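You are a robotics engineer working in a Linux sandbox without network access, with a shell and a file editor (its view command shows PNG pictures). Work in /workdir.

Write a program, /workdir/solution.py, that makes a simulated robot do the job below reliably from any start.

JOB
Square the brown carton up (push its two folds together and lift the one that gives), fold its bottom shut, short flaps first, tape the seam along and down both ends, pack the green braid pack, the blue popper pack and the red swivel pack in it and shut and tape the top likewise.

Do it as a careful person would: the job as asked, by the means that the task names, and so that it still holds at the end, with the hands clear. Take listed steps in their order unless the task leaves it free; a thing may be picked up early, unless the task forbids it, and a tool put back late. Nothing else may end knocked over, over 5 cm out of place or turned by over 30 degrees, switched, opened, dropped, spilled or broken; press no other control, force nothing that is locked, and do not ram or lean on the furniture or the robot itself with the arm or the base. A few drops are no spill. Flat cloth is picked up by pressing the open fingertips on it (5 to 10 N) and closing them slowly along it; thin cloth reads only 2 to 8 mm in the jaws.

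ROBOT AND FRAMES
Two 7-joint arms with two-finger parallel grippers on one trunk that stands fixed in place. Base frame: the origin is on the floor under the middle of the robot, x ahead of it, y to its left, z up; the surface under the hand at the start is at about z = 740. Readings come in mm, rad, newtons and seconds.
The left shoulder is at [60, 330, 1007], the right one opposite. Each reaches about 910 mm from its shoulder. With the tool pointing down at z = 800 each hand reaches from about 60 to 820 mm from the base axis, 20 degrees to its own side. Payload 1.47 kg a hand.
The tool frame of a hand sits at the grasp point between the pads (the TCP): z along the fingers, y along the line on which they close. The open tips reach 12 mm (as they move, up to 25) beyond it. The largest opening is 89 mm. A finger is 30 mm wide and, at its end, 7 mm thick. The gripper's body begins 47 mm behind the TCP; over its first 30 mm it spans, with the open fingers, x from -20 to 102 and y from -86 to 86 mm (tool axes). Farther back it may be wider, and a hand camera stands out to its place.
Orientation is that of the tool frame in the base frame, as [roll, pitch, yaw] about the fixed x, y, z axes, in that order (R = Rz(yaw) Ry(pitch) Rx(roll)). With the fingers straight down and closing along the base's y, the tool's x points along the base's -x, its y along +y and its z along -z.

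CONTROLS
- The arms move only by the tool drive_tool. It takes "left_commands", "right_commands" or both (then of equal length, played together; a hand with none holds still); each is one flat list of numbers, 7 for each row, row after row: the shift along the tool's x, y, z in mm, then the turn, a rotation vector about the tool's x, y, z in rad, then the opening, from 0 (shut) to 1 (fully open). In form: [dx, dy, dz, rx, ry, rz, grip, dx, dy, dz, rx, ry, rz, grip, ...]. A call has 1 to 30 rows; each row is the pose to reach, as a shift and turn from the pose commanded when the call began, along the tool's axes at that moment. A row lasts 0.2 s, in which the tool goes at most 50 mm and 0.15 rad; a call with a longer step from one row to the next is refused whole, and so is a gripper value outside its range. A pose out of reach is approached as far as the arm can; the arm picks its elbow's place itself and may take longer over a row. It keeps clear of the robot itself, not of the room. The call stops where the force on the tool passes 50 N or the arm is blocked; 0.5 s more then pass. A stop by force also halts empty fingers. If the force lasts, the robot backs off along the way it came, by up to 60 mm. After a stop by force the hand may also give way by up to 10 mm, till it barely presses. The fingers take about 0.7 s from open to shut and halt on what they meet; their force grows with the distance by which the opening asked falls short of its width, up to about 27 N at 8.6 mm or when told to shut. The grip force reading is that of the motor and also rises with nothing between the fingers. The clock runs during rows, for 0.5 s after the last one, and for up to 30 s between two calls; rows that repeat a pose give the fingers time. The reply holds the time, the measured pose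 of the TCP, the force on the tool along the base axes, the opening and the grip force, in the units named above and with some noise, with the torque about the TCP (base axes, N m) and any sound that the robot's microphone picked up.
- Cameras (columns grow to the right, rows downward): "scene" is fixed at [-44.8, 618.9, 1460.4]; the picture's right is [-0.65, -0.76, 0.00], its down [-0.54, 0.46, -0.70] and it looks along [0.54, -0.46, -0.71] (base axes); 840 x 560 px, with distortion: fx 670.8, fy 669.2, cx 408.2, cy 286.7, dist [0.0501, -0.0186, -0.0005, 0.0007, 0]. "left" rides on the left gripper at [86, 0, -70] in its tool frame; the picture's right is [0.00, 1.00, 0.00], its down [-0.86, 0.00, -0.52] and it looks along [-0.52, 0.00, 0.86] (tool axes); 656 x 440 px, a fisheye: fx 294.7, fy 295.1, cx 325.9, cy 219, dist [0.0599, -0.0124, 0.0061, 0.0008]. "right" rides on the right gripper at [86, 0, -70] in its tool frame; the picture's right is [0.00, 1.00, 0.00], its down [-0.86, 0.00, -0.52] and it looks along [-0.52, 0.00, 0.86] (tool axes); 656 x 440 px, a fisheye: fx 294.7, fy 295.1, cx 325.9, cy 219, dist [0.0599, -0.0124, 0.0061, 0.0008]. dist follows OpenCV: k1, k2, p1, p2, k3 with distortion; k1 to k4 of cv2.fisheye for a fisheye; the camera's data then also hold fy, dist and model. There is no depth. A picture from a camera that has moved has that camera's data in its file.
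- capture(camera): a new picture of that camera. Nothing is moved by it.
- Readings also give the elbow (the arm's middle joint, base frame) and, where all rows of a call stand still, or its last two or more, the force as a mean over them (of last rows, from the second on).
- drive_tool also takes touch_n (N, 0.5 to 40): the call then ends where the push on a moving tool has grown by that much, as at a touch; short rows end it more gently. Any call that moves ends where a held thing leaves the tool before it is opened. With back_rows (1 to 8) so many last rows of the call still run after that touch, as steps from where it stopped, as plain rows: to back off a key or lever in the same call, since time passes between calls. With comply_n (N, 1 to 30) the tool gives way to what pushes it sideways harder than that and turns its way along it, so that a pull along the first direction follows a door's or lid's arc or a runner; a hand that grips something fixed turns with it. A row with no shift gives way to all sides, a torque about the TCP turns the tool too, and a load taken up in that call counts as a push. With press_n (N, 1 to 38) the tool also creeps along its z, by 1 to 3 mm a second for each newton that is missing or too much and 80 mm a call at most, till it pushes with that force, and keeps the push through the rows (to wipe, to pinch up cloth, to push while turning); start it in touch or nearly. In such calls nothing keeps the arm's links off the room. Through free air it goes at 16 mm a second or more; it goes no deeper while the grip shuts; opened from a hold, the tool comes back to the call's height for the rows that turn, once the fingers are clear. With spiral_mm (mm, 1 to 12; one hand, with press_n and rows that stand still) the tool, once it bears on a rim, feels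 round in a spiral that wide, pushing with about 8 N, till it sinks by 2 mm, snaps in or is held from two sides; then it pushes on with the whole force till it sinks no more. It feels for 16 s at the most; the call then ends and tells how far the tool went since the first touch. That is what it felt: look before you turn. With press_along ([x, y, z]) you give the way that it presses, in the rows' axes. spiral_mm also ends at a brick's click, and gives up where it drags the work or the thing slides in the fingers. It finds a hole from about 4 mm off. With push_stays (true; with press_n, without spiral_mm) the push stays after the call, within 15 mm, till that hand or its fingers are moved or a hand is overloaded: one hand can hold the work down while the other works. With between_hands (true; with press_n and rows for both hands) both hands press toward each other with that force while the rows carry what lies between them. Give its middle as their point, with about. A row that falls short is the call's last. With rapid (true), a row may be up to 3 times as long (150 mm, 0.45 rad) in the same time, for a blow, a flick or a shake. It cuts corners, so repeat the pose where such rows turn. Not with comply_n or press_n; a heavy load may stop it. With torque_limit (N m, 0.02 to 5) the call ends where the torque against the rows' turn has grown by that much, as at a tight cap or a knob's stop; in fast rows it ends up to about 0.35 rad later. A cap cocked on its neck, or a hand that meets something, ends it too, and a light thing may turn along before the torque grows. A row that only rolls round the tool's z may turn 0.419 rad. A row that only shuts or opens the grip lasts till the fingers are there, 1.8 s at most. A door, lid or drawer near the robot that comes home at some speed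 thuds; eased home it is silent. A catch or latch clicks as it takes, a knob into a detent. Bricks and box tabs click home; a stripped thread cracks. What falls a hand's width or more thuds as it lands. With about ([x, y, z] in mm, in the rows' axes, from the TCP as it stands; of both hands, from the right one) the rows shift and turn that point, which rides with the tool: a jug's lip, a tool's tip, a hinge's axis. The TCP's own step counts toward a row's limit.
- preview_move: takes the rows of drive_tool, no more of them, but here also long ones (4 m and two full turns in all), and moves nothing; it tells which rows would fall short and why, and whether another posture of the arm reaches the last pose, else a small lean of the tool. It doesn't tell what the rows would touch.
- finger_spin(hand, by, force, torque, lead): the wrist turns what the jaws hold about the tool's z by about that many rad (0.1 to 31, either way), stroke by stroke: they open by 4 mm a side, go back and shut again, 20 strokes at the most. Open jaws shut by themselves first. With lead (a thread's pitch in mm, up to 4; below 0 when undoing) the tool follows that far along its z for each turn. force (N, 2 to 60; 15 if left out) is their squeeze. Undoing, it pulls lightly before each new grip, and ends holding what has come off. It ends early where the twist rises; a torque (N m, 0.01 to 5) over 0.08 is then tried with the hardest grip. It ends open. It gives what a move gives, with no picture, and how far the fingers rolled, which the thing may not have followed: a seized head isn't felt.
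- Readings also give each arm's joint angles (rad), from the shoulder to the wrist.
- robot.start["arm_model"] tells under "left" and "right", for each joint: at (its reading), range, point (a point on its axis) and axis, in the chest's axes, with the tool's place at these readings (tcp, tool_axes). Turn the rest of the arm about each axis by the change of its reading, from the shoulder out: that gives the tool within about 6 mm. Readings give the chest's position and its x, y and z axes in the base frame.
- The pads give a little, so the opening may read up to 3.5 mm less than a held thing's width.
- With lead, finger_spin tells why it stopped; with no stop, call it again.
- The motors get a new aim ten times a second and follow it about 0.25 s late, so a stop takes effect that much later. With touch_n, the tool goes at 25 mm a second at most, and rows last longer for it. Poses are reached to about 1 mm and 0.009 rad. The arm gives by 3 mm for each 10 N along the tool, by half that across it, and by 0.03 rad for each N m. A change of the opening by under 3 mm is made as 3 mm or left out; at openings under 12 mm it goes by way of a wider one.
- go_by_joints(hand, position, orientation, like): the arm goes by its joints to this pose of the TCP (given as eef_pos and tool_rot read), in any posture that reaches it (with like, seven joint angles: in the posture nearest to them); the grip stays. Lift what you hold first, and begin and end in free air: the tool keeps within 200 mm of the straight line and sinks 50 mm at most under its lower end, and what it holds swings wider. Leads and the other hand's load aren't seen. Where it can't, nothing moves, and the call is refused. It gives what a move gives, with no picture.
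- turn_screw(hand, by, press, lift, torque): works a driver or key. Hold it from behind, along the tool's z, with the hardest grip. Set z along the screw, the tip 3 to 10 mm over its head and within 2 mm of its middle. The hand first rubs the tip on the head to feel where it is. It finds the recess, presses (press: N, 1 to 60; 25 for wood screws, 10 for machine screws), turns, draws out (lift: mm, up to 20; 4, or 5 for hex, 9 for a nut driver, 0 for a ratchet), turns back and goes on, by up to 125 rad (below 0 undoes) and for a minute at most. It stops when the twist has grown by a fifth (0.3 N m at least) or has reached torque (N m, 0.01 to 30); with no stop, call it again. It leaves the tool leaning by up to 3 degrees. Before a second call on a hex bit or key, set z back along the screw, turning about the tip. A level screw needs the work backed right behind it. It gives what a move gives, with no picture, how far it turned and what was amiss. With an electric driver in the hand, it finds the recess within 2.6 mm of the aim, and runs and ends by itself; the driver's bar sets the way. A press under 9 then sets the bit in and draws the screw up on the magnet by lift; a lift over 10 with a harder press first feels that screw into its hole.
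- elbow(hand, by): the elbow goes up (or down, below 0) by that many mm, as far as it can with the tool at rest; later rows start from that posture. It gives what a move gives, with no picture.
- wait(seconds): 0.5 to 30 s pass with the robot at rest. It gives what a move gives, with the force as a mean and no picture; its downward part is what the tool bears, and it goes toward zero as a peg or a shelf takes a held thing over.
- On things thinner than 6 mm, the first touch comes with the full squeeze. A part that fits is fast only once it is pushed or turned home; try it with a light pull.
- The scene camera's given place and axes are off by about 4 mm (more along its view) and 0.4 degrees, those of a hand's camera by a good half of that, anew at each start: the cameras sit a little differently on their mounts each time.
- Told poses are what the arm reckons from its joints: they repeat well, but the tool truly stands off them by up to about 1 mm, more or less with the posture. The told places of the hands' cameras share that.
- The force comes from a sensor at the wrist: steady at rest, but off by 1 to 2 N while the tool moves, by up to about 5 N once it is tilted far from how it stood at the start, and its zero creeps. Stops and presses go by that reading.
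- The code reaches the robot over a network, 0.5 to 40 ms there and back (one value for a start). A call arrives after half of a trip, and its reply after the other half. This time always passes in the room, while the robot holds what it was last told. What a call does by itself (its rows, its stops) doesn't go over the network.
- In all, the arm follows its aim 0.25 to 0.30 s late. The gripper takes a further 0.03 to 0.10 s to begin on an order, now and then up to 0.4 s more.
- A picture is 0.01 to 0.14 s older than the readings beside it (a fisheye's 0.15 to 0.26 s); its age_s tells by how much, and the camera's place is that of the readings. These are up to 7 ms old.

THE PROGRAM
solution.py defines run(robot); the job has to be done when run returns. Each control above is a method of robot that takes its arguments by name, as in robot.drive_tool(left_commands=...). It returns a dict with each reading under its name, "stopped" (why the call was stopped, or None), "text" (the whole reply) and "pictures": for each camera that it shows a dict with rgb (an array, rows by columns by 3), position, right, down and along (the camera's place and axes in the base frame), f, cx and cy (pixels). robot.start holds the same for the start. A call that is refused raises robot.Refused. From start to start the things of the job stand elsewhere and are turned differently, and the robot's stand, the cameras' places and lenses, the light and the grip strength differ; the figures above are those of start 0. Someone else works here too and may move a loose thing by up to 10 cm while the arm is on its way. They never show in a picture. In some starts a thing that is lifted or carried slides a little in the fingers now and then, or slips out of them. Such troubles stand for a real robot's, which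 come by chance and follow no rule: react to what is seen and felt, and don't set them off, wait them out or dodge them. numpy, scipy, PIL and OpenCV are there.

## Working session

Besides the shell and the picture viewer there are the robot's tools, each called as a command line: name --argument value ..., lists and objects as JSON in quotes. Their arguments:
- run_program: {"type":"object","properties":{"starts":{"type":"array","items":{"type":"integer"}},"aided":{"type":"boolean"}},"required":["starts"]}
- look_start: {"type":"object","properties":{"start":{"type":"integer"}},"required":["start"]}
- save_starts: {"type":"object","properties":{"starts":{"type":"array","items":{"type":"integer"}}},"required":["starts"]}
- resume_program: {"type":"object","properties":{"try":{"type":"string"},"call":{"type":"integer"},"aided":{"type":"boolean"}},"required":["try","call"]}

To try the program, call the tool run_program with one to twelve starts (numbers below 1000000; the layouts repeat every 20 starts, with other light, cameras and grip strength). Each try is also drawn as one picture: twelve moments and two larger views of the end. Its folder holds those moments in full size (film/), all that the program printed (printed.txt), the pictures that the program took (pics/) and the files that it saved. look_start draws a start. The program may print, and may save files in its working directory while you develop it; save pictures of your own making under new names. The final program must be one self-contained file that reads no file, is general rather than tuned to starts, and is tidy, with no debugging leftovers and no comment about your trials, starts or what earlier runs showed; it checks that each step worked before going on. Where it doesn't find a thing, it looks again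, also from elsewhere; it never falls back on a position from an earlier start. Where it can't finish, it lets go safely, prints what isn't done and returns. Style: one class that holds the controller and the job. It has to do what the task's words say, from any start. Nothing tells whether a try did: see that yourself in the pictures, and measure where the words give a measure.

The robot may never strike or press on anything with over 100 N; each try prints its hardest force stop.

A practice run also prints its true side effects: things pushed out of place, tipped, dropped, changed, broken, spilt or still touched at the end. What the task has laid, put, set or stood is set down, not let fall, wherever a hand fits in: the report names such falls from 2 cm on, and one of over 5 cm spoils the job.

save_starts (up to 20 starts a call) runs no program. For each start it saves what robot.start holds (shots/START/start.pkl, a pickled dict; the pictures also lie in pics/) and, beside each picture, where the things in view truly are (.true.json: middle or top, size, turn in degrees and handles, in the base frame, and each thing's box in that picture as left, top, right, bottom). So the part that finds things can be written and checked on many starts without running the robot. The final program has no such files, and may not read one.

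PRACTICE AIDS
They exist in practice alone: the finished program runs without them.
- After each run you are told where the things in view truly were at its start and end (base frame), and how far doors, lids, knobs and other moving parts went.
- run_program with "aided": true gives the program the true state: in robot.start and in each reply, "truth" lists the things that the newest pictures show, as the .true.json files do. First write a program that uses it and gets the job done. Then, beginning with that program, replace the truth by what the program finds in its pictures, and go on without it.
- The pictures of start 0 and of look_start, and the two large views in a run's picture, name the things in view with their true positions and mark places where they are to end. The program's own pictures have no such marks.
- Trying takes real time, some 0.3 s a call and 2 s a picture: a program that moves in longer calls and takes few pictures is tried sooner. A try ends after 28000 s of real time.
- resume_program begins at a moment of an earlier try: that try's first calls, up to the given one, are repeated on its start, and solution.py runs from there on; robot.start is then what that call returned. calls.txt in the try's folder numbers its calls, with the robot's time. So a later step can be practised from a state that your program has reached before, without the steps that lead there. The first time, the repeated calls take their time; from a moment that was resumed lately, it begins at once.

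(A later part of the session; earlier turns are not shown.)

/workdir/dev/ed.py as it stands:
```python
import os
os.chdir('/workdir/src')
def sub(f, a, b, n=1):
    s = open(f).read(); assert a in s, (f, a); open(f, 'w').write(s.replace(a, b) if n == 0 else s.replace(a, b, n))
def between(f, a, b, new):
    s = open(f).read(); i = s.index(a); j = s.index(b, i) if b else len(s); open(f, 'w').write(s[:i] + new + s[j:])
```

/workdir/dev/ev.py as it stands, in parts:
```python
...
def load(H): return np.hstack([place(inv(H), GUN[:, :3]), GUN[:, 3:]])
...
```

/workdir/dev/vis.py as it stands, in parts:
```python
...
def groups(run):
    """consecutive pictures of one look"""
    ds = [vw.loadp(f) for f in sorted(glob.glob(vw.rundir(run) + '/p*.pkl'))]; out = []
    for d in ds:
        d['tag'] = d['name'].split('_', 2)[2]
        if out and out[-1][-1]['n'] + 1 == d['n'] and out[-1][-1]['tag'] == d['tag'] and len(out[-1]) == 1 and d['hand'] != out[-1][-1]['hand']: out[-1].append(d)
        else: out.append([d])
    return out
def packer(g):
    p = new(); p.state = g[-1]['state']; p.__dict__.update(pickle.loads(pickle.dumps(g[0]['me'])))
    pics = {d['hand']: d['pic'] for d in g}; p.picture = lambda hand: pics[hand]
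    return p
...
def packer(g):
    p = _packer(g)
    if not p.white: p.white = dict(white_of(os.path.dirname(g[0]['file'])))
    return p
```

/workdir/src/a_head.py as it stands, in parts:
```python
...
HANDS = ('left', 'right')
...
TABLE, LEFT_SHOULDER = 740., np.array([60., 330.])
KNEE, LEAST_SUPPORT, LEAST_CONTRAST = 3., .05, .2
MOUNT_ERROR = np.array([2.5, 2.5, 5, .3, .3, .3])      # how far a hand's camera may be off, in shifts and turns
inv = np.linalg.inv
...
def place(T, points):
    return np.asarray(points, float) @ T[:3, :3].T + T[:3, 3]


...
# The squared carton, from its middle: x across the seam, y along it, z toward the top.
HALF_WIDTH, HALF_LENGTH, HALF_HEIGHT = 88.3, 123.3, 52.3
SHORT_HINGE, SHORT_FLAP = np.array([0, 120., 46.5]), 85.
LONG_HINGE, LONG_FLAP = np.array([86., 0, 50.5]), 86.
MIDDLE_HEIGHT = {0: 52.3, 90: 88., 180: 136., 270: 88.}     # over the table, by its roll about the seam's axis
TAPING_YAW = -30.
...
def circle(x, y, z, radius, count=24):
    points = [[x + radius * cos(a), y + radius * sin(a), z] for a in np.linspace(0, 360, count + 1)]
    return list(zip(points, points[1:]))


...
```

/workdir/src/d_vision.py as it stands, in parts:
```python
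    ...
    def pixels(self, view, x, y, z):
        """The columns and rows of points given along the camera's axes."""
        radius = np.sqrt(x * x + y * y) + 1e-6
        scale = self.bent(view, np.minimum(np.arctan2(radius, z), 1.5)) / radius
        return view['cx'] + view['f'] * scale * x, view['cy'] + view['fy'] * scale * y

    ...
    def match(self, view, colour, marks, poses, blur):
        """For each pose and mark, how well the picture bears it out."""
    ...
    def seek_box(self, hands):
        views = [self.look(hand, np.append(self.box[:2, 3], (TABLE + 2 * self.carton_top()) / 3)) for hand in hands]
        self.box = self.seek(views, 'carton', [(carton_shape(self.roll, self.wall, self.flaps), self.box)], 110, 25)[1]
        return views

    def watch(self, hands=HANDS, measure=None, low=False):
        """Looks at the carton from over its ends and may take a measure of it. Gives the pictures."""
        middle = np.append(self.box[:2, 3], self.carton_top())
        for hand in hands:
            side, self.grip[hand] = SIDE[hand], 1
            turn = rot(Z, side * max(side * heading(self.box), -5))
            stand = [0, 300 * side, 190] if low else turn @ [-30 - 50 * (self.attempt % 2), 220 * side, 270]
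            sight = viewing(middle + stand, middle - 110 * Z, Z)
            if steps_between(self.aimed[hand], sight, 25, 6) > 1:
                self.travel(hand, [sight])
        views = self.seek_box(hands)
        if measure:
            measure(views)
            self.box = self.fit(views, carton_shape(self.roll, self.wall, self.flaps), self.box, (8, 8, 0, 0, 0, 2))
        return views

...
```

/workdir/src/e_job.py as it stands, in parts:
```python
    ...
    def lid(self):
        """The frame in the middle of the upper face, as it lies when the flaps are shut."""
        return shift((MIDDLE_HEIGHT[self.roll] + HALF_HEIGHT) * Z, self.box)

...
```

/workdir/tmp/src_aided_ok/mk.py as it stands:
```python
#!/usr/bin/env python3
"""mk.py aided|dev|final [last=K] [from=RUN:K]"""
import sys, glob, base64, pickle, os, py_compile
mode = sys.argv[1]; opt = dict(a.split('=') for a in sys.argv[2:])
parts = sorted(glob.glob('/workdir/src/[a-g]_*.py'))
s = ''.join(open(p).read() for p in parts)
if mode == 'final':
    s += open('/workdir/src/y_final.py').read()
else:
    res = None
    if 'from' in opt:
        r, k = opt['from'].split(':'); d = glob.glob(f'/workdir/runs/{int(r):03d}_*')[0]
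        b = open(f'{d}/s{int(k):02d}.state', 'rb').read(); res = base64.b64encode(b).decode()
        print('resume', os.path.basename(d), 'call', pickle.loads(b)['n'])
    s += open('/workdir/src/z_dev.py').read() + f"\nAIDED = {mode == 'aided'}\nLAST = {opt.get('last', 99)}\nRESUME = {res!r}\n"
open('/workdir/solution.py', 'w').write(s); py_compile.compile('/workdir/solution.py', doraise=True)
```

run_program --starts '[35]' --aided true

```text
start 35: the program ran to its end; ended at 181 s after 100 calls; force stops 0; side effects: none; picture: runs/054_start35/film.png
truly, at the start (base frame, mm): brown carton middle [486.0, 145.0, 742.0], turned -90.0 degrees; green braid pack middle [510.0, -227.0, 769.0], turned 8.0 degrees; brown carton inside top [442.0, 145.0, 828.0], turned -90.0 degrees; blue popper pack middle [522.0, -316.0, 770.0], turned 8.0 degrees; red swivel pack middle [534.0, -405.0, 767.0], turned 8.0 degrees; brown carton left wall middle [486.0, 181.0, 749.0], turned to 2.0 degrees (shut 90.0, open 0.0); brown carton left bottom flap middle [396.0, 181.0, 749.0], turned to 0.0 degrees (shut 90.0, open 0.0); brown carton front bottom flap middle [393.0, 146.0, 742.0], turned to 0.0 degrees (shut 90.0, open 0.0); brown carton left top flap middle [576.0, 181.0, 749.0], turned to 0.0 degrees (shut 90.0, open 0.0); brown carton front top flap middle [580.0, 145.0, 742.0], turned to 0.0 degrees (shut 90.0, open 0.0); brown carton back wall middle [486.0, -24.0, 752.0], turned to 178.0 degrees (shut 90.0, open 0.0); brown carton back bottom flap middle [393.0, -24.0, 752.0], turned to 0.0 degrees (shut 90.0, open 0.0); brown carton right bottom flap middle [396.0, -60.0, 745.0], turned to -0.0 degrees (shut 90.0, open 0.0); brown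 carton back top flap middle [580.0, -24.0, 752.0], turned to 0.0 degrees (shut 90.0, open 0.0); order board middle [522.0, -316.0, 747.0], turned 8.0 degrees; red tape gun middle [524.0, 395.0, 769.0], turned 17.0 degrees
truly, at the end (base frame, mm): brown carton middle [486.0, 145.0, 742.0], turned -90.0 degrees; green braid pack middle [510.0, -227.0, 769.0], turned 8.0 degrees; brown carton inside top [442.0, 145.0, 828.0], turned -90.0 degrees; blue popper pack middle [522.0, -316.0, 770.0], turned 8.0 degrees; red swivel pack middle [534.0, -405.0, 767.0], turned 8.0 degrees; red tape gun middle [526.0, 394.0, 769.0], turned 17.0 degrees; brown carton left wall middle [486.0, 181.0, 749.0], turned to 2.0 degrees (shut 90.0, open 0.0); brown carton left bottom flap middle [396.0, 181.0, 749.0], turned to 0.0 degrees (shut 90.0, open 0.0); brown carton left top flap middle [576.0, 181.0, 749.0], turned to 0.0 degrees (shut 90.0, open 0.0); brown carton front bottom flap middle [393.0, 146.0, 742.0], turned to 0.0 degrees (shut 90.0, open 0.0); brown carton front top flap middle [580.0, 145.0, 742.0], turned to 0.0 degrees (shut 90.0, open 0.0); brown carton back wall middle [486.0, -24.0, 752.0], turned to 178.0 degrees (shut 90.0, open 0.0); brown carton back bottom flap middle [393.0, -24.0, 752.0], turned to 0.0 degrees (shut 90.0, open 0.0); brown carton back top flap middle [580.0, -24.0, 752.0], turned to 0.0 degrees (shut 90.0, open 0.0); carton leaflet middle [783.0, 39.0, 873.0], turned -89.0 degrees
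truly, parts that move: brown carton left wall turns from 90 (shut) to 0 (open) degrees: 2 at the start, 2 to 2 on the way, 2 at the end; brown carton left bottom flap turns from 90 (shut) to 0 (open) degrees: 0 at the start, 0 to 0 on the way, 0 at the end; brown carton front bottom flap turns from 90 (shut) to 0 (open) degrees: 0 at the start, 0 to 0 on the way, 0 at the end; brown carton left top flap turns from 90 (shut) to 0 (open) degrees: 0 at the start, 0 to 0 on the way, 0 at the end; brown carton front top flap turns from 90 (shut) to 0 (open) degrees: 0 at the start, 0 to 0 on the way, 0 at the end; brown carton back wall turns from 90 (shut) to 0 (open) degrees: 178 at the start, 178 to 178 on the way, 178 at the end; brown carton back bottom flap turns from 90 (shut) to 0 (open) degrees: 0 at the start, 0 to 0 on the way, 0 at the end; brown carton right bottom flap turns from 90 (shut) to 0 (open) degrees: -0 at the start, -0 to -0 on the way, -0 at the end
moved gun 111
moved gun 86
done
```

```bash
cd /workdir; sed -n '/== fetch/,$p' runs/054_start35/log.txt | cut -c1-150 | head -50; tail -3 runs/054_start35/printed.txt; grep -n "^p0[56]" /dev/null; python3 - <<'EOF'
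import pickle,glob
for f in sorted(glob.glob('/workdir/runs/052_start23/p0[56]*'))[7:11]: print(f[-24:], pickle.load(open(f,'rb'))['n'])
EOF
```

```text
== fetch
65 120s dr fetch_gun/set_grip:303 L[446, 349, 1194] f[-0.3, 0.2, -0.6] o0  
67 123s dr travel/travel:351 L[873, 451, 985] f[-0.2, 0.3, -1.1] o0  
   seek tape gun 0 [850, 451, 769] 46 sup 0.128 err 0.7 -1.0 0.0 0.7
69 126s dr fetch_gun/drag:409 L[870, 452, 840] f[-0.1, 0.2, -0.8] o0  
70 129s dr drag/push:313 L[870, 451, 822] f[-0.1, 0.5, 0.0] o0  stopped in row 10 (left hand): touch
71 130s dr drag/push:320 L[870, 451, 822] f[-2.1, -1.0, 4.6] o0  
72 131s dr drag/push:320 L[870, 451, 822] f[-3.1, -1.1, 6.3] o0  
73 132s dr drag/push:320 L[871, 452, 821] f[-3.4, -1.1, 7.1] o0  
74 136s dr fetch_gun/drag:412 L[794, 446, 822] f[3.2, 0.5, 6.4] o0  
75 138s dr fetch_gun/drag:413 L[790, 445, 986] f[-0.3, 0.3, -0.8] o0  
   seek tape gun 0 [774, 454, 769] 28 sup 0.153 err 0.2 0.0 0.0 -1.0
   MOVED gun 111
77 141s dr fetch_gun/set_grip:303 L[791, 444, 986] f[-0.2, 0.2, -0.7] o0  
79 143s dr travel/travel:351 L[794, 446, 986] f[-0.3, 0.2, -0.5] o0  
   seek tape gun 0 [774, 453, 769] 29 sup 0.153 err -0.2 -1.2 0.0 -0.3
81 146s dr fetch_gun/drag:409 L[794, 445, 841] f[-0.4, 0.2, -0.7] o0  
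82 148s dr drag/push:313 L[794, 444, 822] f[-0.3, 0.1, -0.6] o0  stopped in row 10 (left hand): touch
83 149s dr drag/push:320 L[795, 444, 822] f[-2.9, -0.4, 5.2] o0  
84 150s dr drag/push:320 L[795, 444, 822] f[-3.4, -1.3, 7.1] o0  
85 154s dr fetch_gun/drag:412 L[717, 435, 821] f[-0.3, 0.3, 7.2] o0  
86 156s dr fetch_gun/drag:413 L[715, 436, 986] f[-0.3, -0.4, -1.0] o0  
   seek tape gun 0 [699, 447, 769] 24 sup 0.166 err 0.3 -0.8 0.0 -0.1
   MOVED gun 86
88 159s dr grasp_gun/set_grip:303 L[715, 437, 986] f[-0.4, 0.2, -0.6] o54  
90 161s dr travel/travel:351 L[649, 406, 905] f[0.1, 0.4, 0.0] o54  
   seek tape gun 0 [699, 446, 769] 24 sup 0.347 err -0.2 -1.9 0.0 -0.4
92 164s dr grasp_gun/grasp:390 L[649, 405, 810] f[0.0, 0.4, -0.2] o54  
   seek tape gun 0 [698, 446, 769] 23 sup 0.260 err -1.1 -1.8 0.0 -0.6
94 167s dr grasp_gun/grasp:397 L[648, 406, 805] f[0.0, 0.3, -0.2] o54  
95 169s dr grasp_gun/grasp:398 L[648, 406, 775] f[0.0, 0.1, -0.1] o54  
96 171s dr grasp/set_grip:303 L[647, 406, 775] f[-0.3, 0.9, 0.1] o22  
97 176s dr lay_gun/slide_gun:1210 L[470, 359, 775] f[-1.1, -0.5, 0.8] o22  
98 178s dr slide_gun/set_grip:303 L[470, 359, 775] f[-0.1, 0.3, 0.0] o54  
99 180s dr lay_gun/slide_gun:1213 L[471, 359, 905] f[-0.1, 0.5, -0.6] o54  
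   seek tape gun 0 [526, 393, 769] 16 sup 0.350 err -0.2 -1.2 0.0 -0.9
moved gun 111
moved gun 86
done
/p057_left_check_gun.pkl 360
3/p058_left_find_gun.pkl 367
rt23/p059_left_watch.pkl 384
t23/p060_right_watch.pkl 385
```

```bash
cd /workdir/src; ./mk.py dev fails=5 pic=52s23:59 call=383 k=3 again=1
```

```text
resume 052_start23 call 383
```

resume_program --try "052_start23" --call 383 --aided true

```text
start 23: the program ran to its end; ended at 1409 s after 452 calls; force stops 0; side effects: none; picture: runs/055_start23/film.png
truly, at the start (base frame, mm): brown carton middle [447.0, 178.0, 742.0], turned -91.0 degrees; green braid pack middle [384.0, -213.0, 769.0], turned 87.0 degrees; brown carton inside top [403.0, 179.0, 828.0], turned -91.0 degrees; blue popper pack middle [473.0, -218.0, 770.0], turned 87.0 degrees; red swivel pack middle [563.0, -223.0, 767.0], turned 87.0 degrees; brown carton left wall middle [448.0, 213.0, 749.0], turned to 2.0 degrees (shut 90.0, open 0.0); brown carton left bottom flap middle [358.0, 215.0, 749.0], turned to 0.0 degrees (shut 90.0, open 0.0); brown carton front bottom flap middle [354.0, 180.0, 742.0], turned to 0.0 degrees (shut 90.0, open 0.0); brown carton left top flap middle [538.0, 210.0, 749.0], turned to 0.0 degrees (shut 90.0, open 0.0); brown carton front top flap middle [541.0, 175.0, 742.0], turned to 0.0 degrees (shut 90.0, open 0.0); order board middle [473.0, -218.0, 747.0], turned 87.0 degrees; brown carton back wall middle [443.0, 8.0, 752.0], turned to 178.0 degrees (shut 90.0, open 0.0); brown carton back bottom flap middle [349.0, 10.0, 752.0], turned to 0.0 degrees (shut 90.0, open 0.0); carton leaflet middle [688.0, 110.0, 873.0], turned -88.0 degrees; brown carton back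 top flap middle [537.0, 5.0, 752.0], turned to 0.0 degrees (shut 90.0, open 0.0); red tape gun middle [442.0, 426.0, 769.0], turned 8.0 degrees
truly, at the end (base frame, mm): brown carton middle [513.0, 58.0, 792.0], turned -120.0 degrees; red tape gun middle [442.0, 424.0, 769.0], turned 8.0 degrees; brown carton right top flap middle [398.0, 34.0, 839.0], turned to 90.0 degrees (shut 90.0, open 0.0); brown carton right wall middle [376.0, -3.0, 792.0], turned to 89.9 degrees (shut 90.0, open 0.0); brown carton left wall middle [499.0, 207.0, 792.0], turned to 89.9 degrees (shut 90.0, open 0.0); brown carton left top flap middle [477.0, 170.0, 839.0], turned to 90.0 degrees (shut 90.0, open 0.0); brown carton back top flap middle [400.0, 124.0, 843.0], turned to 90.1 degrees (shut 90.0, open 0.0); brown carton front top flap middle [475.0, 80.0, 843.0], turned to 90.3 degrees (shut 90.0, open 0.0); brown carton back wall middle [362.0, 146.0, 792.0], turned to 90.1 degrees (shut 90.0, open 0.0); order board middle [473.0, -218.0, 747.0], turned 87.0 degrees; carton leaflet middle [688.0, 110.0, 873.0], turned -88.0 degrees
truly, parts that move: brown carton left wall turns from 90 (shut) to 0 (open) degrees: 2 at the start, 2 to 134.4 on the way, 89.9 at the end; brown carton left bottom flap turns from 90 (shut) to 0 (open) degrees: 0 at the start, 0 to 123.2 on the way, 89.7 at the end; brown carton front bottom flap turns from 90 (shut) to 0 (open) degrees: 0 at the start, -2.5 to 90.3 on the way, 90 at the end; brown carton left top flap turns from 90 (shut) to 0 (open) degrees: 0 at the start, 0 to 122.1 on the way, 90 at the end; brown carton front top flap turns from 90 (shut) to 0 (open) degrees: 0 at the start, -1.4 to 90.4 on the way, 90.3 at the end;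 brown carton back wall turns from 90 (shut) to 0 (open) degrees: 178 at the start, 45.6 to 178 on the way, 90.1 at the end; brown carton back bottom flap turns from 90 (shut) to 0 (open) degrees: 0 at the start, 0 to 90.3 on the way, 90 at the end; brown carton back top flap turns from 90 (shut) to 0 (open) degrees: 0 at the start, -2.1 to 90.3 on the way, 90.1 at the end
FAILED taping the bottom call 383 resumed
done
```

```bash
cd /workdir; dev/sm 55 'FAILED|VISBAD|MOVED|COST|NOROUTE|SWINGFAIL|not found|tape \[|route left' 150 | tail -42
```

```text
#### 055_start23
FAILED taping the bottom resumed
   tape [0.69, 0.65, 0.71, 0.63, 0.71, 0.63, 0.68, 0.63, 0.63, 0.61, 0.02, 0.59, 0.68, 0.65, 0.56, 0.74, 0.71, 0.64, 0.62, 0.72, 0.71, 0.63, 0.67, 0.7
   route left 0 2 [73, -30, -101, 123, 38, 88, -124] [44, 14, -64, 110, 52, 86, 17] 0.0s
   route left 0 2 [72, -91, -63, 135, -23, 70, -52] [-35, -29, 14, 147, 54, 66, 34] 0.0s
   route left 0 2 [-15, -19, -14, 133, 52, 93, -120] [-34, -32, 12, 151, 54, 67, 33] 0.0s
   seek board 0 [478, -220, 740] -93 sup 0.159 VISBAD err -1.8 -5.1 0.0 0.4
   MOVED box [6. 4.] -2
   seek board 0 [478, -221, 740] -94 sup 0.171 VISBAD err -2.9 -4.8 0.0 -0.8
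   route left 0 2 [-12, -14, -16, 127, 52, 96, -119] [-68, 28, 77, 104, 8, 67, 1] 0.0s
   route left 0 2 [-116, 73, 112, 136, -6, 64, -72] [-65, -31, 39, 143, 64, 77, 25] 0.0s
   tape [-0.04, -0.03, -0.03] False
   tape [0.67, 0.69, 0.7] True
   route left 0 2 [-121, -30, 77, 100, 78, 105, 121] [-18, -45, 32, 134, 51, 54, 148] 0.1s
   COST 2.8 left [-18, -45, 33, 134, 52, 54, 148]
   route left 0 2 [-26, 3, 1, 104, 57, 81, 127] [-86, -61, 57, 147, 92, 57, -69] 0.1s
   tape [0.68, 0.7, 0.67, 0.7, 0.64, 0.67, 0.58, 0.65, 0.59, 0.65, 0.49, 0.63] True
```

```bash
cd /workdir/src; grep -m1 "tape \[" ../runs/055_start23/log.txt | awk -F, '{print $(NF-3), $(NF-2), $(NF-1), $NF}'; ./mk.py final; cd ..; wc solution.py; python3 -m pyflakes solution.py 2>&1 | head; awk 'length>130{print FILENAME":"FNR": "length}' src/[a-g]_*.py | tr '\n' ' '; python3 - <<'EOF'
import ast,re
s=open('/workdir/solution.py').read(); t=ast.parse(s)
names=[n.name for n in ast.walk(t) if isinstance(n,ast.FunctionDef)]+[x.id for n in t.body if isinstance(n,ast.Assign) for g in n.targets for x in ast.walk(g) if isinstance(x,ast.Name)]
print([n for n in names if len(re.findall(r'\b'+n+r'\b',s))<2])
print([a for a in set(re.findall(r'self\.(\w+)',s)) if len(re.findall(r'\.'+a+r'\b',s))<2 and 'def '+a not in s])
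EOF
```

```text
 0.01  0.22  0.6  0.76] True
 1515 10328 83687 solution.py
python3.13: No module named pyflakes
src/a_head.py:135: 131 src/a_head.py:212: 142 src/b_motion.py:54: 133 src/b_motion.py:100: 133 src/b_motion.py:114: 133 src/b_motion.py:183: 135 src/c_arms.py:57: 137 src/c_arms.py:59: 146 src/c_arms.py:89: 142 src/d_vision.py:63: 135 src/d_vision.py:125: 135 src/d_vision.py:127: 134 src/d_vision.py:131: 131 src/d_vision.py:144: 143 src/d_vision.py:145: 138 src/d_vision.py:162: 136 src/d_vision.py:216: 145 src/d_vision.py:233: 140 src/d_vision.py:288: 147 src/e_job.py:11: 142 src/e_job.py:40: 132 src/e_job.py:147: 136 src/e_job.py:188: 135 src/e_job.py:195: 131 src/e_job.py:209: 139 src/e_job.py:242: 137 src/f_tape.py:17: 144 src/f_tape.py:38: 140 src/f_tape.py:60: 137 src/f_tape.py:61: 155 src/f_tape.py:107: 141 src/f_tape.py:190: 137 src/f_tape.py:210: 142 src/f_tape.py:255: 132 src/f_tape.py:257: 133 src/f_tape.py:272: 135 src/f_tape.py:283: 135 src/f_tape.py:296: 131 ['__init__', 'HALF_WIDTH', 'SHORT_FLAP']
[]
```

```bash
cd /workdir/dev; export OMP_NUM_THREADS=1; python3 - <<'EOF'
from t10 import *
ims=[]
gs=[g for g in groups('55s23') if g[0]['tag']=='watch' and g[0]['step'].startswith('taping') and len(g)==2]
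for g in (gs[1],gs[-1]):
    p=packer(g); v=p.seek_box(HANDS)[0]
    P=place(p.lid(),[[x*s,HALF_LENGTH,z] for x in (5,11,42,50) for s in (-1,1) for z in (-24,-30,-36)]); u,w=p.pixels(v,*place(inv(v['camera']),P).T)
    c=np.array([u.mean(),w.mean()]).astype(int)-60
    t=np.clip((v['tint']@[1,0,-1]-.3)*200,0,255).astype(np.uint8)
    for im in (np.clip(v['rgb'][...,::-1]*1.5,0,255).astype(np.uint8),np.dstack([t]*3)):
        im=cv2.resize(im[c[1]:c[1]+120,c[0]:c[0]+120],None,fx=3,fy=3,interpolation=cv2.INTER_CUBIC).copy()
        for a,b in zip(u,w): cv2.circle(im,(int((a-c[0]+.5)*3),int((b-c[1]+.5)*3)),1,(0,255,0),-1)
        ims.append(im)
cv2.imwrite('/workdir/tmp/a.png',np.hstack(ims))
EOF
```

```text
(no output)
```

View /workdir/tmp/a.png

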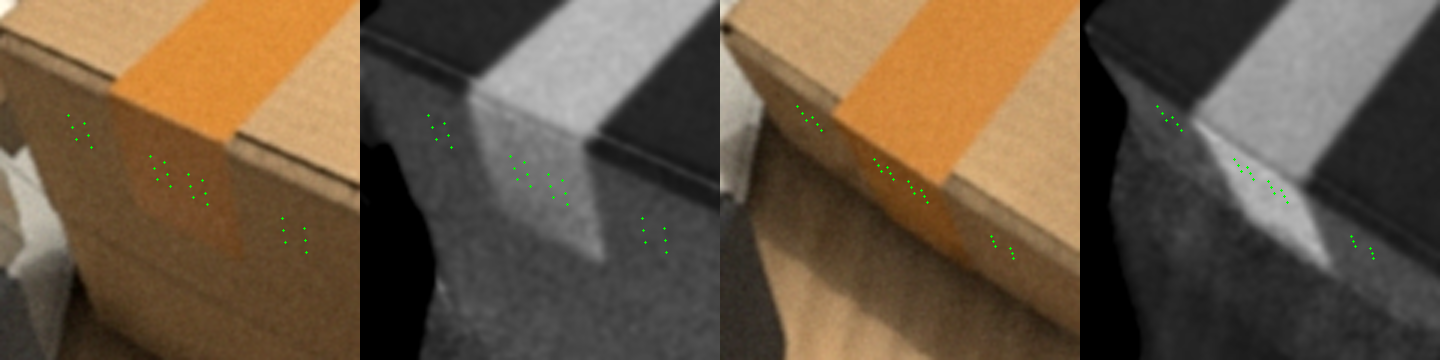

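```bash
cd /workdir; grep -h "tape \[" runs/04[5-9]*/log.txt runs/05*/log.txt | tr -d '[],' | awk '{for(i=2;i<NF;i++) if($i<0.3) print $i}' | sort -n | uniq -c | awk '{printf "%s:%s ", $2, $1}'; echo; cd src; awk 'length>120{n++}END{print n}' [a-g]_*.py; awk 'length>130{print FILENAME":"FNR":"$0}' [a-g]_*.py
```

```text
-0.09:1 -0.07:1 -0.05:1 -0.04:7 -0.03:27 -0.02:49 -0.01:69 -0.0:13 0.0:15 0.01:12 0.02:4 0.03:3 0.04:1 0.22:1 0.29:1 
94
a_head.py:135:    return (norm(balls[:, :, None, :3] - others[..., :3], axis=3) - balls[:, :, None, 3] - others[..., 3]).min((1, 2), initial=999)
a_head.py:212:    walls = ((-front - along, front - along), (front + along, along - front), (along - front, -front - along), (front - along, front + along))
b_motion.py:54:            commands = {hand + '_commands': [v for row in rows[:30] for v in self.row(hand, row[i])] for i, hand in enumerate(hands)}
b_motion.py:100:        self.drive({hand: self.aimed[hand]}, rest=8, press_n=force, press_along=(-self.aimed[hand][2, :3]).tolist(), push_stays=True)
b_motion.py:114:                best = np.argmin(costs + .06 * np.abs(targets - self.joints(hand)).sum(1) + self.swung(hand, targets, targets) / 500)
b_motion.py:183:        way = self.approach(lambda: {'left': [shift(v, on_top()) for v in (160 * Z, 15 * Z, by + 15 * Z, by + 160 * Z)]}, look)['left']
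c_arms.py:57:        cost += np.maximum(1200 - balls[:, 2, 2], 0) / 300 + np.maximum(TABLE + 150 - (balls[:, :8, 2] - balls[:, :8, 3]).min(1), 0) / 40
c_arms.py:59:        for distance, margin in ((mast, 50), (self.own_gap(hand, balls), 30), (gap(balls[:, :10], others), 70), (gap(balls[:, 10:], others), 12)):
c_arms.py:89:        spare = np.array([(z - radius).min(1) - TABLE - 85, behind.min(1), aside.min(1), self.carton_gap(balls) - 30, gap(balls, around) - 25,
d_vision.py:63:            spots, view['looks'] = sift.detectAndCompute(cv2.cvtColor(view['rgb'], cv2.COLOR_RGB2GRAY), view['clear'].astype(np.uint8))
d_vision.py:125:        near, far = np.einsum('fij,fj->fi', into, camera - faces[:, 0]), np.einsum('fij,pfj->pfi', into, points[:, None] - faces[:, 0])
d_vision.py:127:        through = near[:, :2] + (far[..., :2] - near[:, :2]) * (near[:, 2] / np.where(behind, near[:, 2] - far[..., 2], 1))[..., None]
d_vision.py:131:        """Points on the edges and faces that a shape shows to the camera: their places, directions (none on faces) and weights."""
d_vision.py:144:        apart = (1 - sights @ sights.T) * float(scale / spacing) ** 2 + (across @ sights.T * scale / 4) ** 2 + 4 - 4 * (across @ across.T) ** 2
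d_vision.py:145:        weights /= np.maximum(np.exp(-np.minimum(apart, 20)) @ np.float32(weights) / (2.5 * spacing), 1)    # edges in one line count once
d_vision.py:162:        return maps[np.clip(v + 1.5, 0, len(maps) - 1).astype(int), np.clip(u + 1.5, 0, maps.shape[1] - 1).astype(int), layer] * weights
d_vision.py:216:            sights += [([360 + aside, y + 60 * side, 1250], [560, y + 60 * side, TABLE], X), ([480, y + aside * side, 1300], [500, y, TABLE], X)]
d_vision.py:233:            self.packs[colour] = self.seek(views[:2], colour + ' pack', [(block(size, colour), flat_pose(500, -200, 0, BOARD))], 250, 90)[1]
d_vision.py:288:        guesses = [(wall, self.box @ pose(85 * (cos(wall) - cos(self.wall)) * Y)) for wall in np.arange(max(self.wall - 20, FLAT), self.wall + 20)]
e_job.py:11:            board, gun = place(inv(self.lower_wall()), outline(self.board, BOARD_SIZE)), carried(inv(self.lower_wall()) @ self.gun, GUN_BALLS)
e_job.py:40:            return self.lower_wall() @ touching([0, LEFT_FOLD + 8 - tilt / 12 + out, 1.5 + tilt / 12 + up], rot(X, -tilt) @ UPRIGHT)
e_job.py:147:            stations = ((0, clear, 70, -25), (0, first, 22), (0, high, 0), (.5, high, 0), (1, high, 0), (1, last, 0), (1, 280, 65, -20))
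e_job.py:188:            point = rot(X, side * angle) @ [0, 2 * side, along] + [0, side * (SHORT_HINGE[1] + out), SHORT_HINGE[2] - HALF_HEIGHT + up]
e_job.py:195:            return {hand: [finger(hand, 0, 25, 70), finger(hand, begin, 14)] + [finger(hand, a) for a in angles] for hand in HANDS}
e_job.py:209:        point = rot(Y, -side * angle) @ [2 * side, 0, along] + [side * (LONG_HINGE[0] + 15 + out), y, LONG_HINGE[2] - HALF_HEIGHT + 4 + up]
e_job.py:242:                    'right': [self.on_long_flap('right', 0, -50, 25, 70), self.on_long_flap('right', 0, 0, 12), *self.sweep('right', 0)]}
f_tape.py:17:            (0, 110, 80), (-end - 25, 60, 90), (-end - 12, -50, 90), (-end, 12, 90), (-90, 12, 85), (60, 12, 48), (end, 12, 28), (end, -50, 28),
f_tape.py:38:            self.drag(lambda: touching(place(self.gun, [20, -20, 29]), aim(unit(out) - Z, Z), (-15, 0, 25)), -80 * unit(out), self.find_gun)
f_tape.py:60:            stations = [(-125, 130, 35, 0), (-125, 2, 35, 0), *[(-60, 320, 35, -roll) for roll in (0, 60, 120, 180)], (60, 290, 90, 180),
f_tape.py:61:                        *[(150 - 275 * sin(lean), 275 * cos(lean) - 29, slant, 180) for lean, slant in ((15, 90), (40, 90), (55, 75), (70, 55), (80, 32))],
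f_tape.py:107:            ends = [max(self.tape_contrast(view, SIDE[hand] * HALF_LENGTH, -30) for view in views if view['hand'] == hand) for hand in HANDS]
f_tape.py:190:                             self.with_gun(end + 8, -20, 28)]}, step=4, rest=1)     # pressed higher up, it would catch on the wall's rim
f_tape.py:210:            return grasp[:3, 0] @ rot(Z, BERTHS[colour].turn / 3)[:, 0] + min(self.carton_gap(carried(grasp, GRIPPER_BALLS)[None])[0], 25) / 5
f_tape.py:255:            stations = [(x + aside, y, z) for aside, z in ((-6, rim + 60), (-7, rim), (-8, rim - 55), (-8, rim - 73), (8, rim - 74),
f_tape.py:257:        return [self.box @ pose(station, rot(X, 10 * (k == 0)) @ rot(Z, turn) @ grasp[:3, :3]) for k, station in enumerate(stations)]
f_tape.py:272:        self.load['right'] = carried(inv(self.in_hand(colour)), np.array([[x, 0, 15, 26] for x in (26 - length / 2, length / 2 - 26)]))
f_tape.py:283:        if self.drive({'right': way[1:]}, step=5, touch_n=6) and (self.at('right') - way[-1])[2, 3] > (10 if self.attempt < 2 else 40):
f_tape.py:296:        return max(np.count_nonzero(self.sample(view, self.coloured(view, colour) * view['clear'], inside)) for view in views) > 12
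```

```bash
cd /workdir/dev; cat > e31.py <<'EOF'
from ed import *
import re
sub('a_head.py', "KNEE, LEAST_SUPPORT, LEAST_CONTRAST = 3., .05, .2\n", "KNEE = 3.                   # an edge this many times as steep as a picture's grain counts half\nLEAST_SUPPORT = .05         # of a shape, to count as seen\nLEAST_CONTRAST = .13        # of tape against card\n")
sub('d_vision.py', "[0, 300 * side, 190] if low", "[50 + 50 * side, 300 * side, 190] if low")
sub('a_head.py', "HALF_WIDTH, HALF_LENGTH, HALF_HEIGHT = 88.3, 123.3, 52.3\nSHORT_HINGE, SHORT_FLAP = np.array([0, 120., 46.5]), 85.\nLONG_HINGE, LONG_FLAP = np.array([86., 0, 50.5]), 86.\n",
    "HALF_LENGTH, HALF_HEIGHT, LONG_FLAP = 123.3, 52.3, 86.\nSHORT_HINGE, LONG_HINGE = np.array([0, 120., 46.5]), np.array([86., 0, 50.5])\n")
EOF
python3 e31.py; cat > wrap.py <<'EOF'
"""splits long lines; the syntax tree stays the same but for split tuple assignments"""
import ast, glob, io, tokenize, re
W = 120
def split_assign(line):
    ind = re.match(' *', line).group()
    try: t = ast.parse(line.strip()).body[0]
    except SyntaxError: return None
    if not (isinstance(t, ast.Assign) and isinstance(t.targets[0], ast.Tuple) and isinstance(t.value, ast.Tuple)) or '#' in line: return None
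    src = line.strip(); seg = lambda n: ast.get_source_segment(src, n)
    if any(isinstance(e, ast.Starred) for e in t.targets[0].elts + t.value.elts): return None
    for k, a in enumerate(t.targets[0].elts):
        used = {ast.unparse(x) for v in t.value.elts[k + 1:] for x in ast.walk(v) if isinstance(x, (ast.Name, ast.Attribute))}
        if {ast.unparse(x) for x in ast.walk(a) if isinstance(x, (ast.Name, ast.Attribute))} - {'self'} & used: return None
    strip = lambda n: seg(n)[1:-1] if isinstance(n, ast.Tuple) and seg(n)[0] == '(' else seg(n)
    return [f'{ind}{strip(a)} = {seg(v)}\n' for a, v in zip(t.targets[0].elts, t.value.elts)]
def breaks(text, row):
    stack, out, prev = [], [], None
    for t in tokenize.generate_tokens(io.StringIO(text).readline):
        if t.start[0] > row: break
        if t.start[0] == row and stack and prev and prev.start[0] == row and t.type != tokenize.COMMENT and t.string not in ')]}':
            kind = 0 if t.string == 'for' else 1 if prev.string == ',' and not stack[-1][1] else 2 if t.string in ('if', 'else') else 3 if t.string in '+-@' and t.line[t.end[1]] == ' ' else None
            if kind is not None: out.append((len(stack), kind, t.start[1], stack[-1][0]))
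        if t.type == tokenize.OP and t.string in '([{': stack.append([t.end[1], False])
        elif t.type == tokenize.OP and t.string in ')]}': stack.pop()
        elif stack and t.string in ('for', 'lambda'): stack[-1][1] = True
        elif stack and t.string in ('in', ':'): stack[-1][1] = False
        prev = t
    return out
for f in sorted(glob.glob('/workdir/src/[a-g]_*.py')):
    L = open(f).readlines(); k = 0
    while k < len(L):
        line = L[k]
        if len(line) > W + 1:
            new = split_assign(line)
            if not new:
                B = [b for b in breaks('if 1:\n' * (f[13] > 'b') + ''.join(L), k + 1 + (f[13] > 'b')) if b[2] <= W + 1 and b[3] + len(line) - b[2] <= W + 1 and b[2] - b[3] > 14]
                if B:
                    d, kind, col, ind = min(B, key=lambda b: (b[0] + b[1] * .4, abs(b[2] - 85)))
                    new = [line[:col].rstrip() + '\n', ' ' * ind + line[col:]]
            if new: L[k:k + 1] = new; continue
            print(f[13:], k + 1, line, end='')
        k += 1
    open(f, 'w').write(''.join(L))
EOF
rm -rf ../src_bak55; cp -r ../src ../src_bak55; python3 wrap.py
```

```text
Traceback (most recent call last):
  File "/workdir/dev/wrap.py", line 34, in <module>
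    new = split_assign(line)
  File "/workdir/dev/wrap.py", line 6, in split_assign
    try: t = ast.parse(line.strip()).body[0]
             ~~~~~~~~~~~~~~~~~~~~~~~~~~~~^^^
IndexError: list index out of range
```

```bash
cd /workdir/dev; sed -i 's/except SyntaxError: return None/except (SyntaxError, IndexError): return None/' wrap.py; cp ../src_bak55/[a-g]_*.py ../src/; python3 wrap.py
```

```text
a_head.py 171 # A pack's berth: the hand's turn, lean and place in the carton, and how far the pack's middle lies ahead of the fingers.
b_motion.py 20         self.packs, self.size = {}, dict(PACKS)               # the packs still to be packed, and their sizes as they lie
b_motion.py 130                     costs = costs + (targets[:, 5] * self.joints(hand)[5] < 0)      # the robot may refuse to flip the wrist
b_motion.py 139         """Goes through postures by the joints, in short legs. Gives False if the robot refuses or picks another posture."""
b_motion.py 159         """Brings the hands to the start of their planned ways and looks again, until the thing has stayed where it was."""
d_vision.py 37         """How far from the picture's middle, in focal lengths, the fisheye shows what lies at an angle (rad) to its axis."""
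d_vision.py 140         """Points on the edges and faces that a shape shows to the camera: their places, directions (none on faces) and weights."""
d_vision.py 156         apart = (1 - sights @ sights.T) * float(scale / spacing) ** 2 + (across @ sights.T * scale / 4) ** 2 + 4 - 4 * (across @ across.T) ** 2
d_vision.py 161         areas = np.abs(((patches - camera) * np.cross(faces[:, 1], faces[:, 2])[:, None]).sum(2)) / norm(patches - camera, axis=2)
d_vision.py 215         """Of some guesses (a shape and a pose each), the one that suits best after a search round it: its number and pose."""
d_vision.py 315         """Angles near the expected one count double, as a flap's rim at another angle may line up with some other edge."""
d_vision.py 326         """How much more orange than the card beside them both sides of the seam are, at a place on the lid or an end wall."""
e_job.py 121         if self.roll != roll and heading(self.box) < -12:       # rolled from there, the right arm would come too near the mast
e_job.py 129         """Clamps the carton between the hands by its end walls and sets it down at a target, rolled about the seam's axis."""
f_tape.py 5         """The left hand's pose that puts the gun's roller over the seam; the handle leads along y, raised by a slope."""
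f_tape.py 45         """Takes the lying gun from above, slides it to its place and turns it there, with its head away from the carton."""
f_tape.py 61         """Lifts the flipped gun by its tail and rolls it; set down head first, it swivels in the fingers till it lies flat."""
f_tape.py 215         """Of the right hand's two poses on a pack, half a turn apart, the one that suits its berth and spares the carton."""
f_tape.py 217             return grasp[:3, 0] @ rot(Z, BERTHS[colour].turn / 3)[:, 0] + min(self.carton_gap(carried(grasp, GRIPPER_BALLS)[None])[0], 25) / 5
f_tape.py 259         """The right hand's way from over the carton, where it leans toward its shoulder, to just over a pack's berth."""
f_tape.py 265         else:       # across the seam the camera just fits between the long flaps: it goes in first and leans on the far one
f_tape.py 275             if self.room_beside(colour, self.packs) < FINGER_ROOM or self.carton_gap(carried(grasp, GRIPPER_BALLS)[None])[0] < 10:
f_tape.py 292         """Sets the held pack down on the carton's floor or, if that has failed twice, on a pack that lies in its berth."""
```

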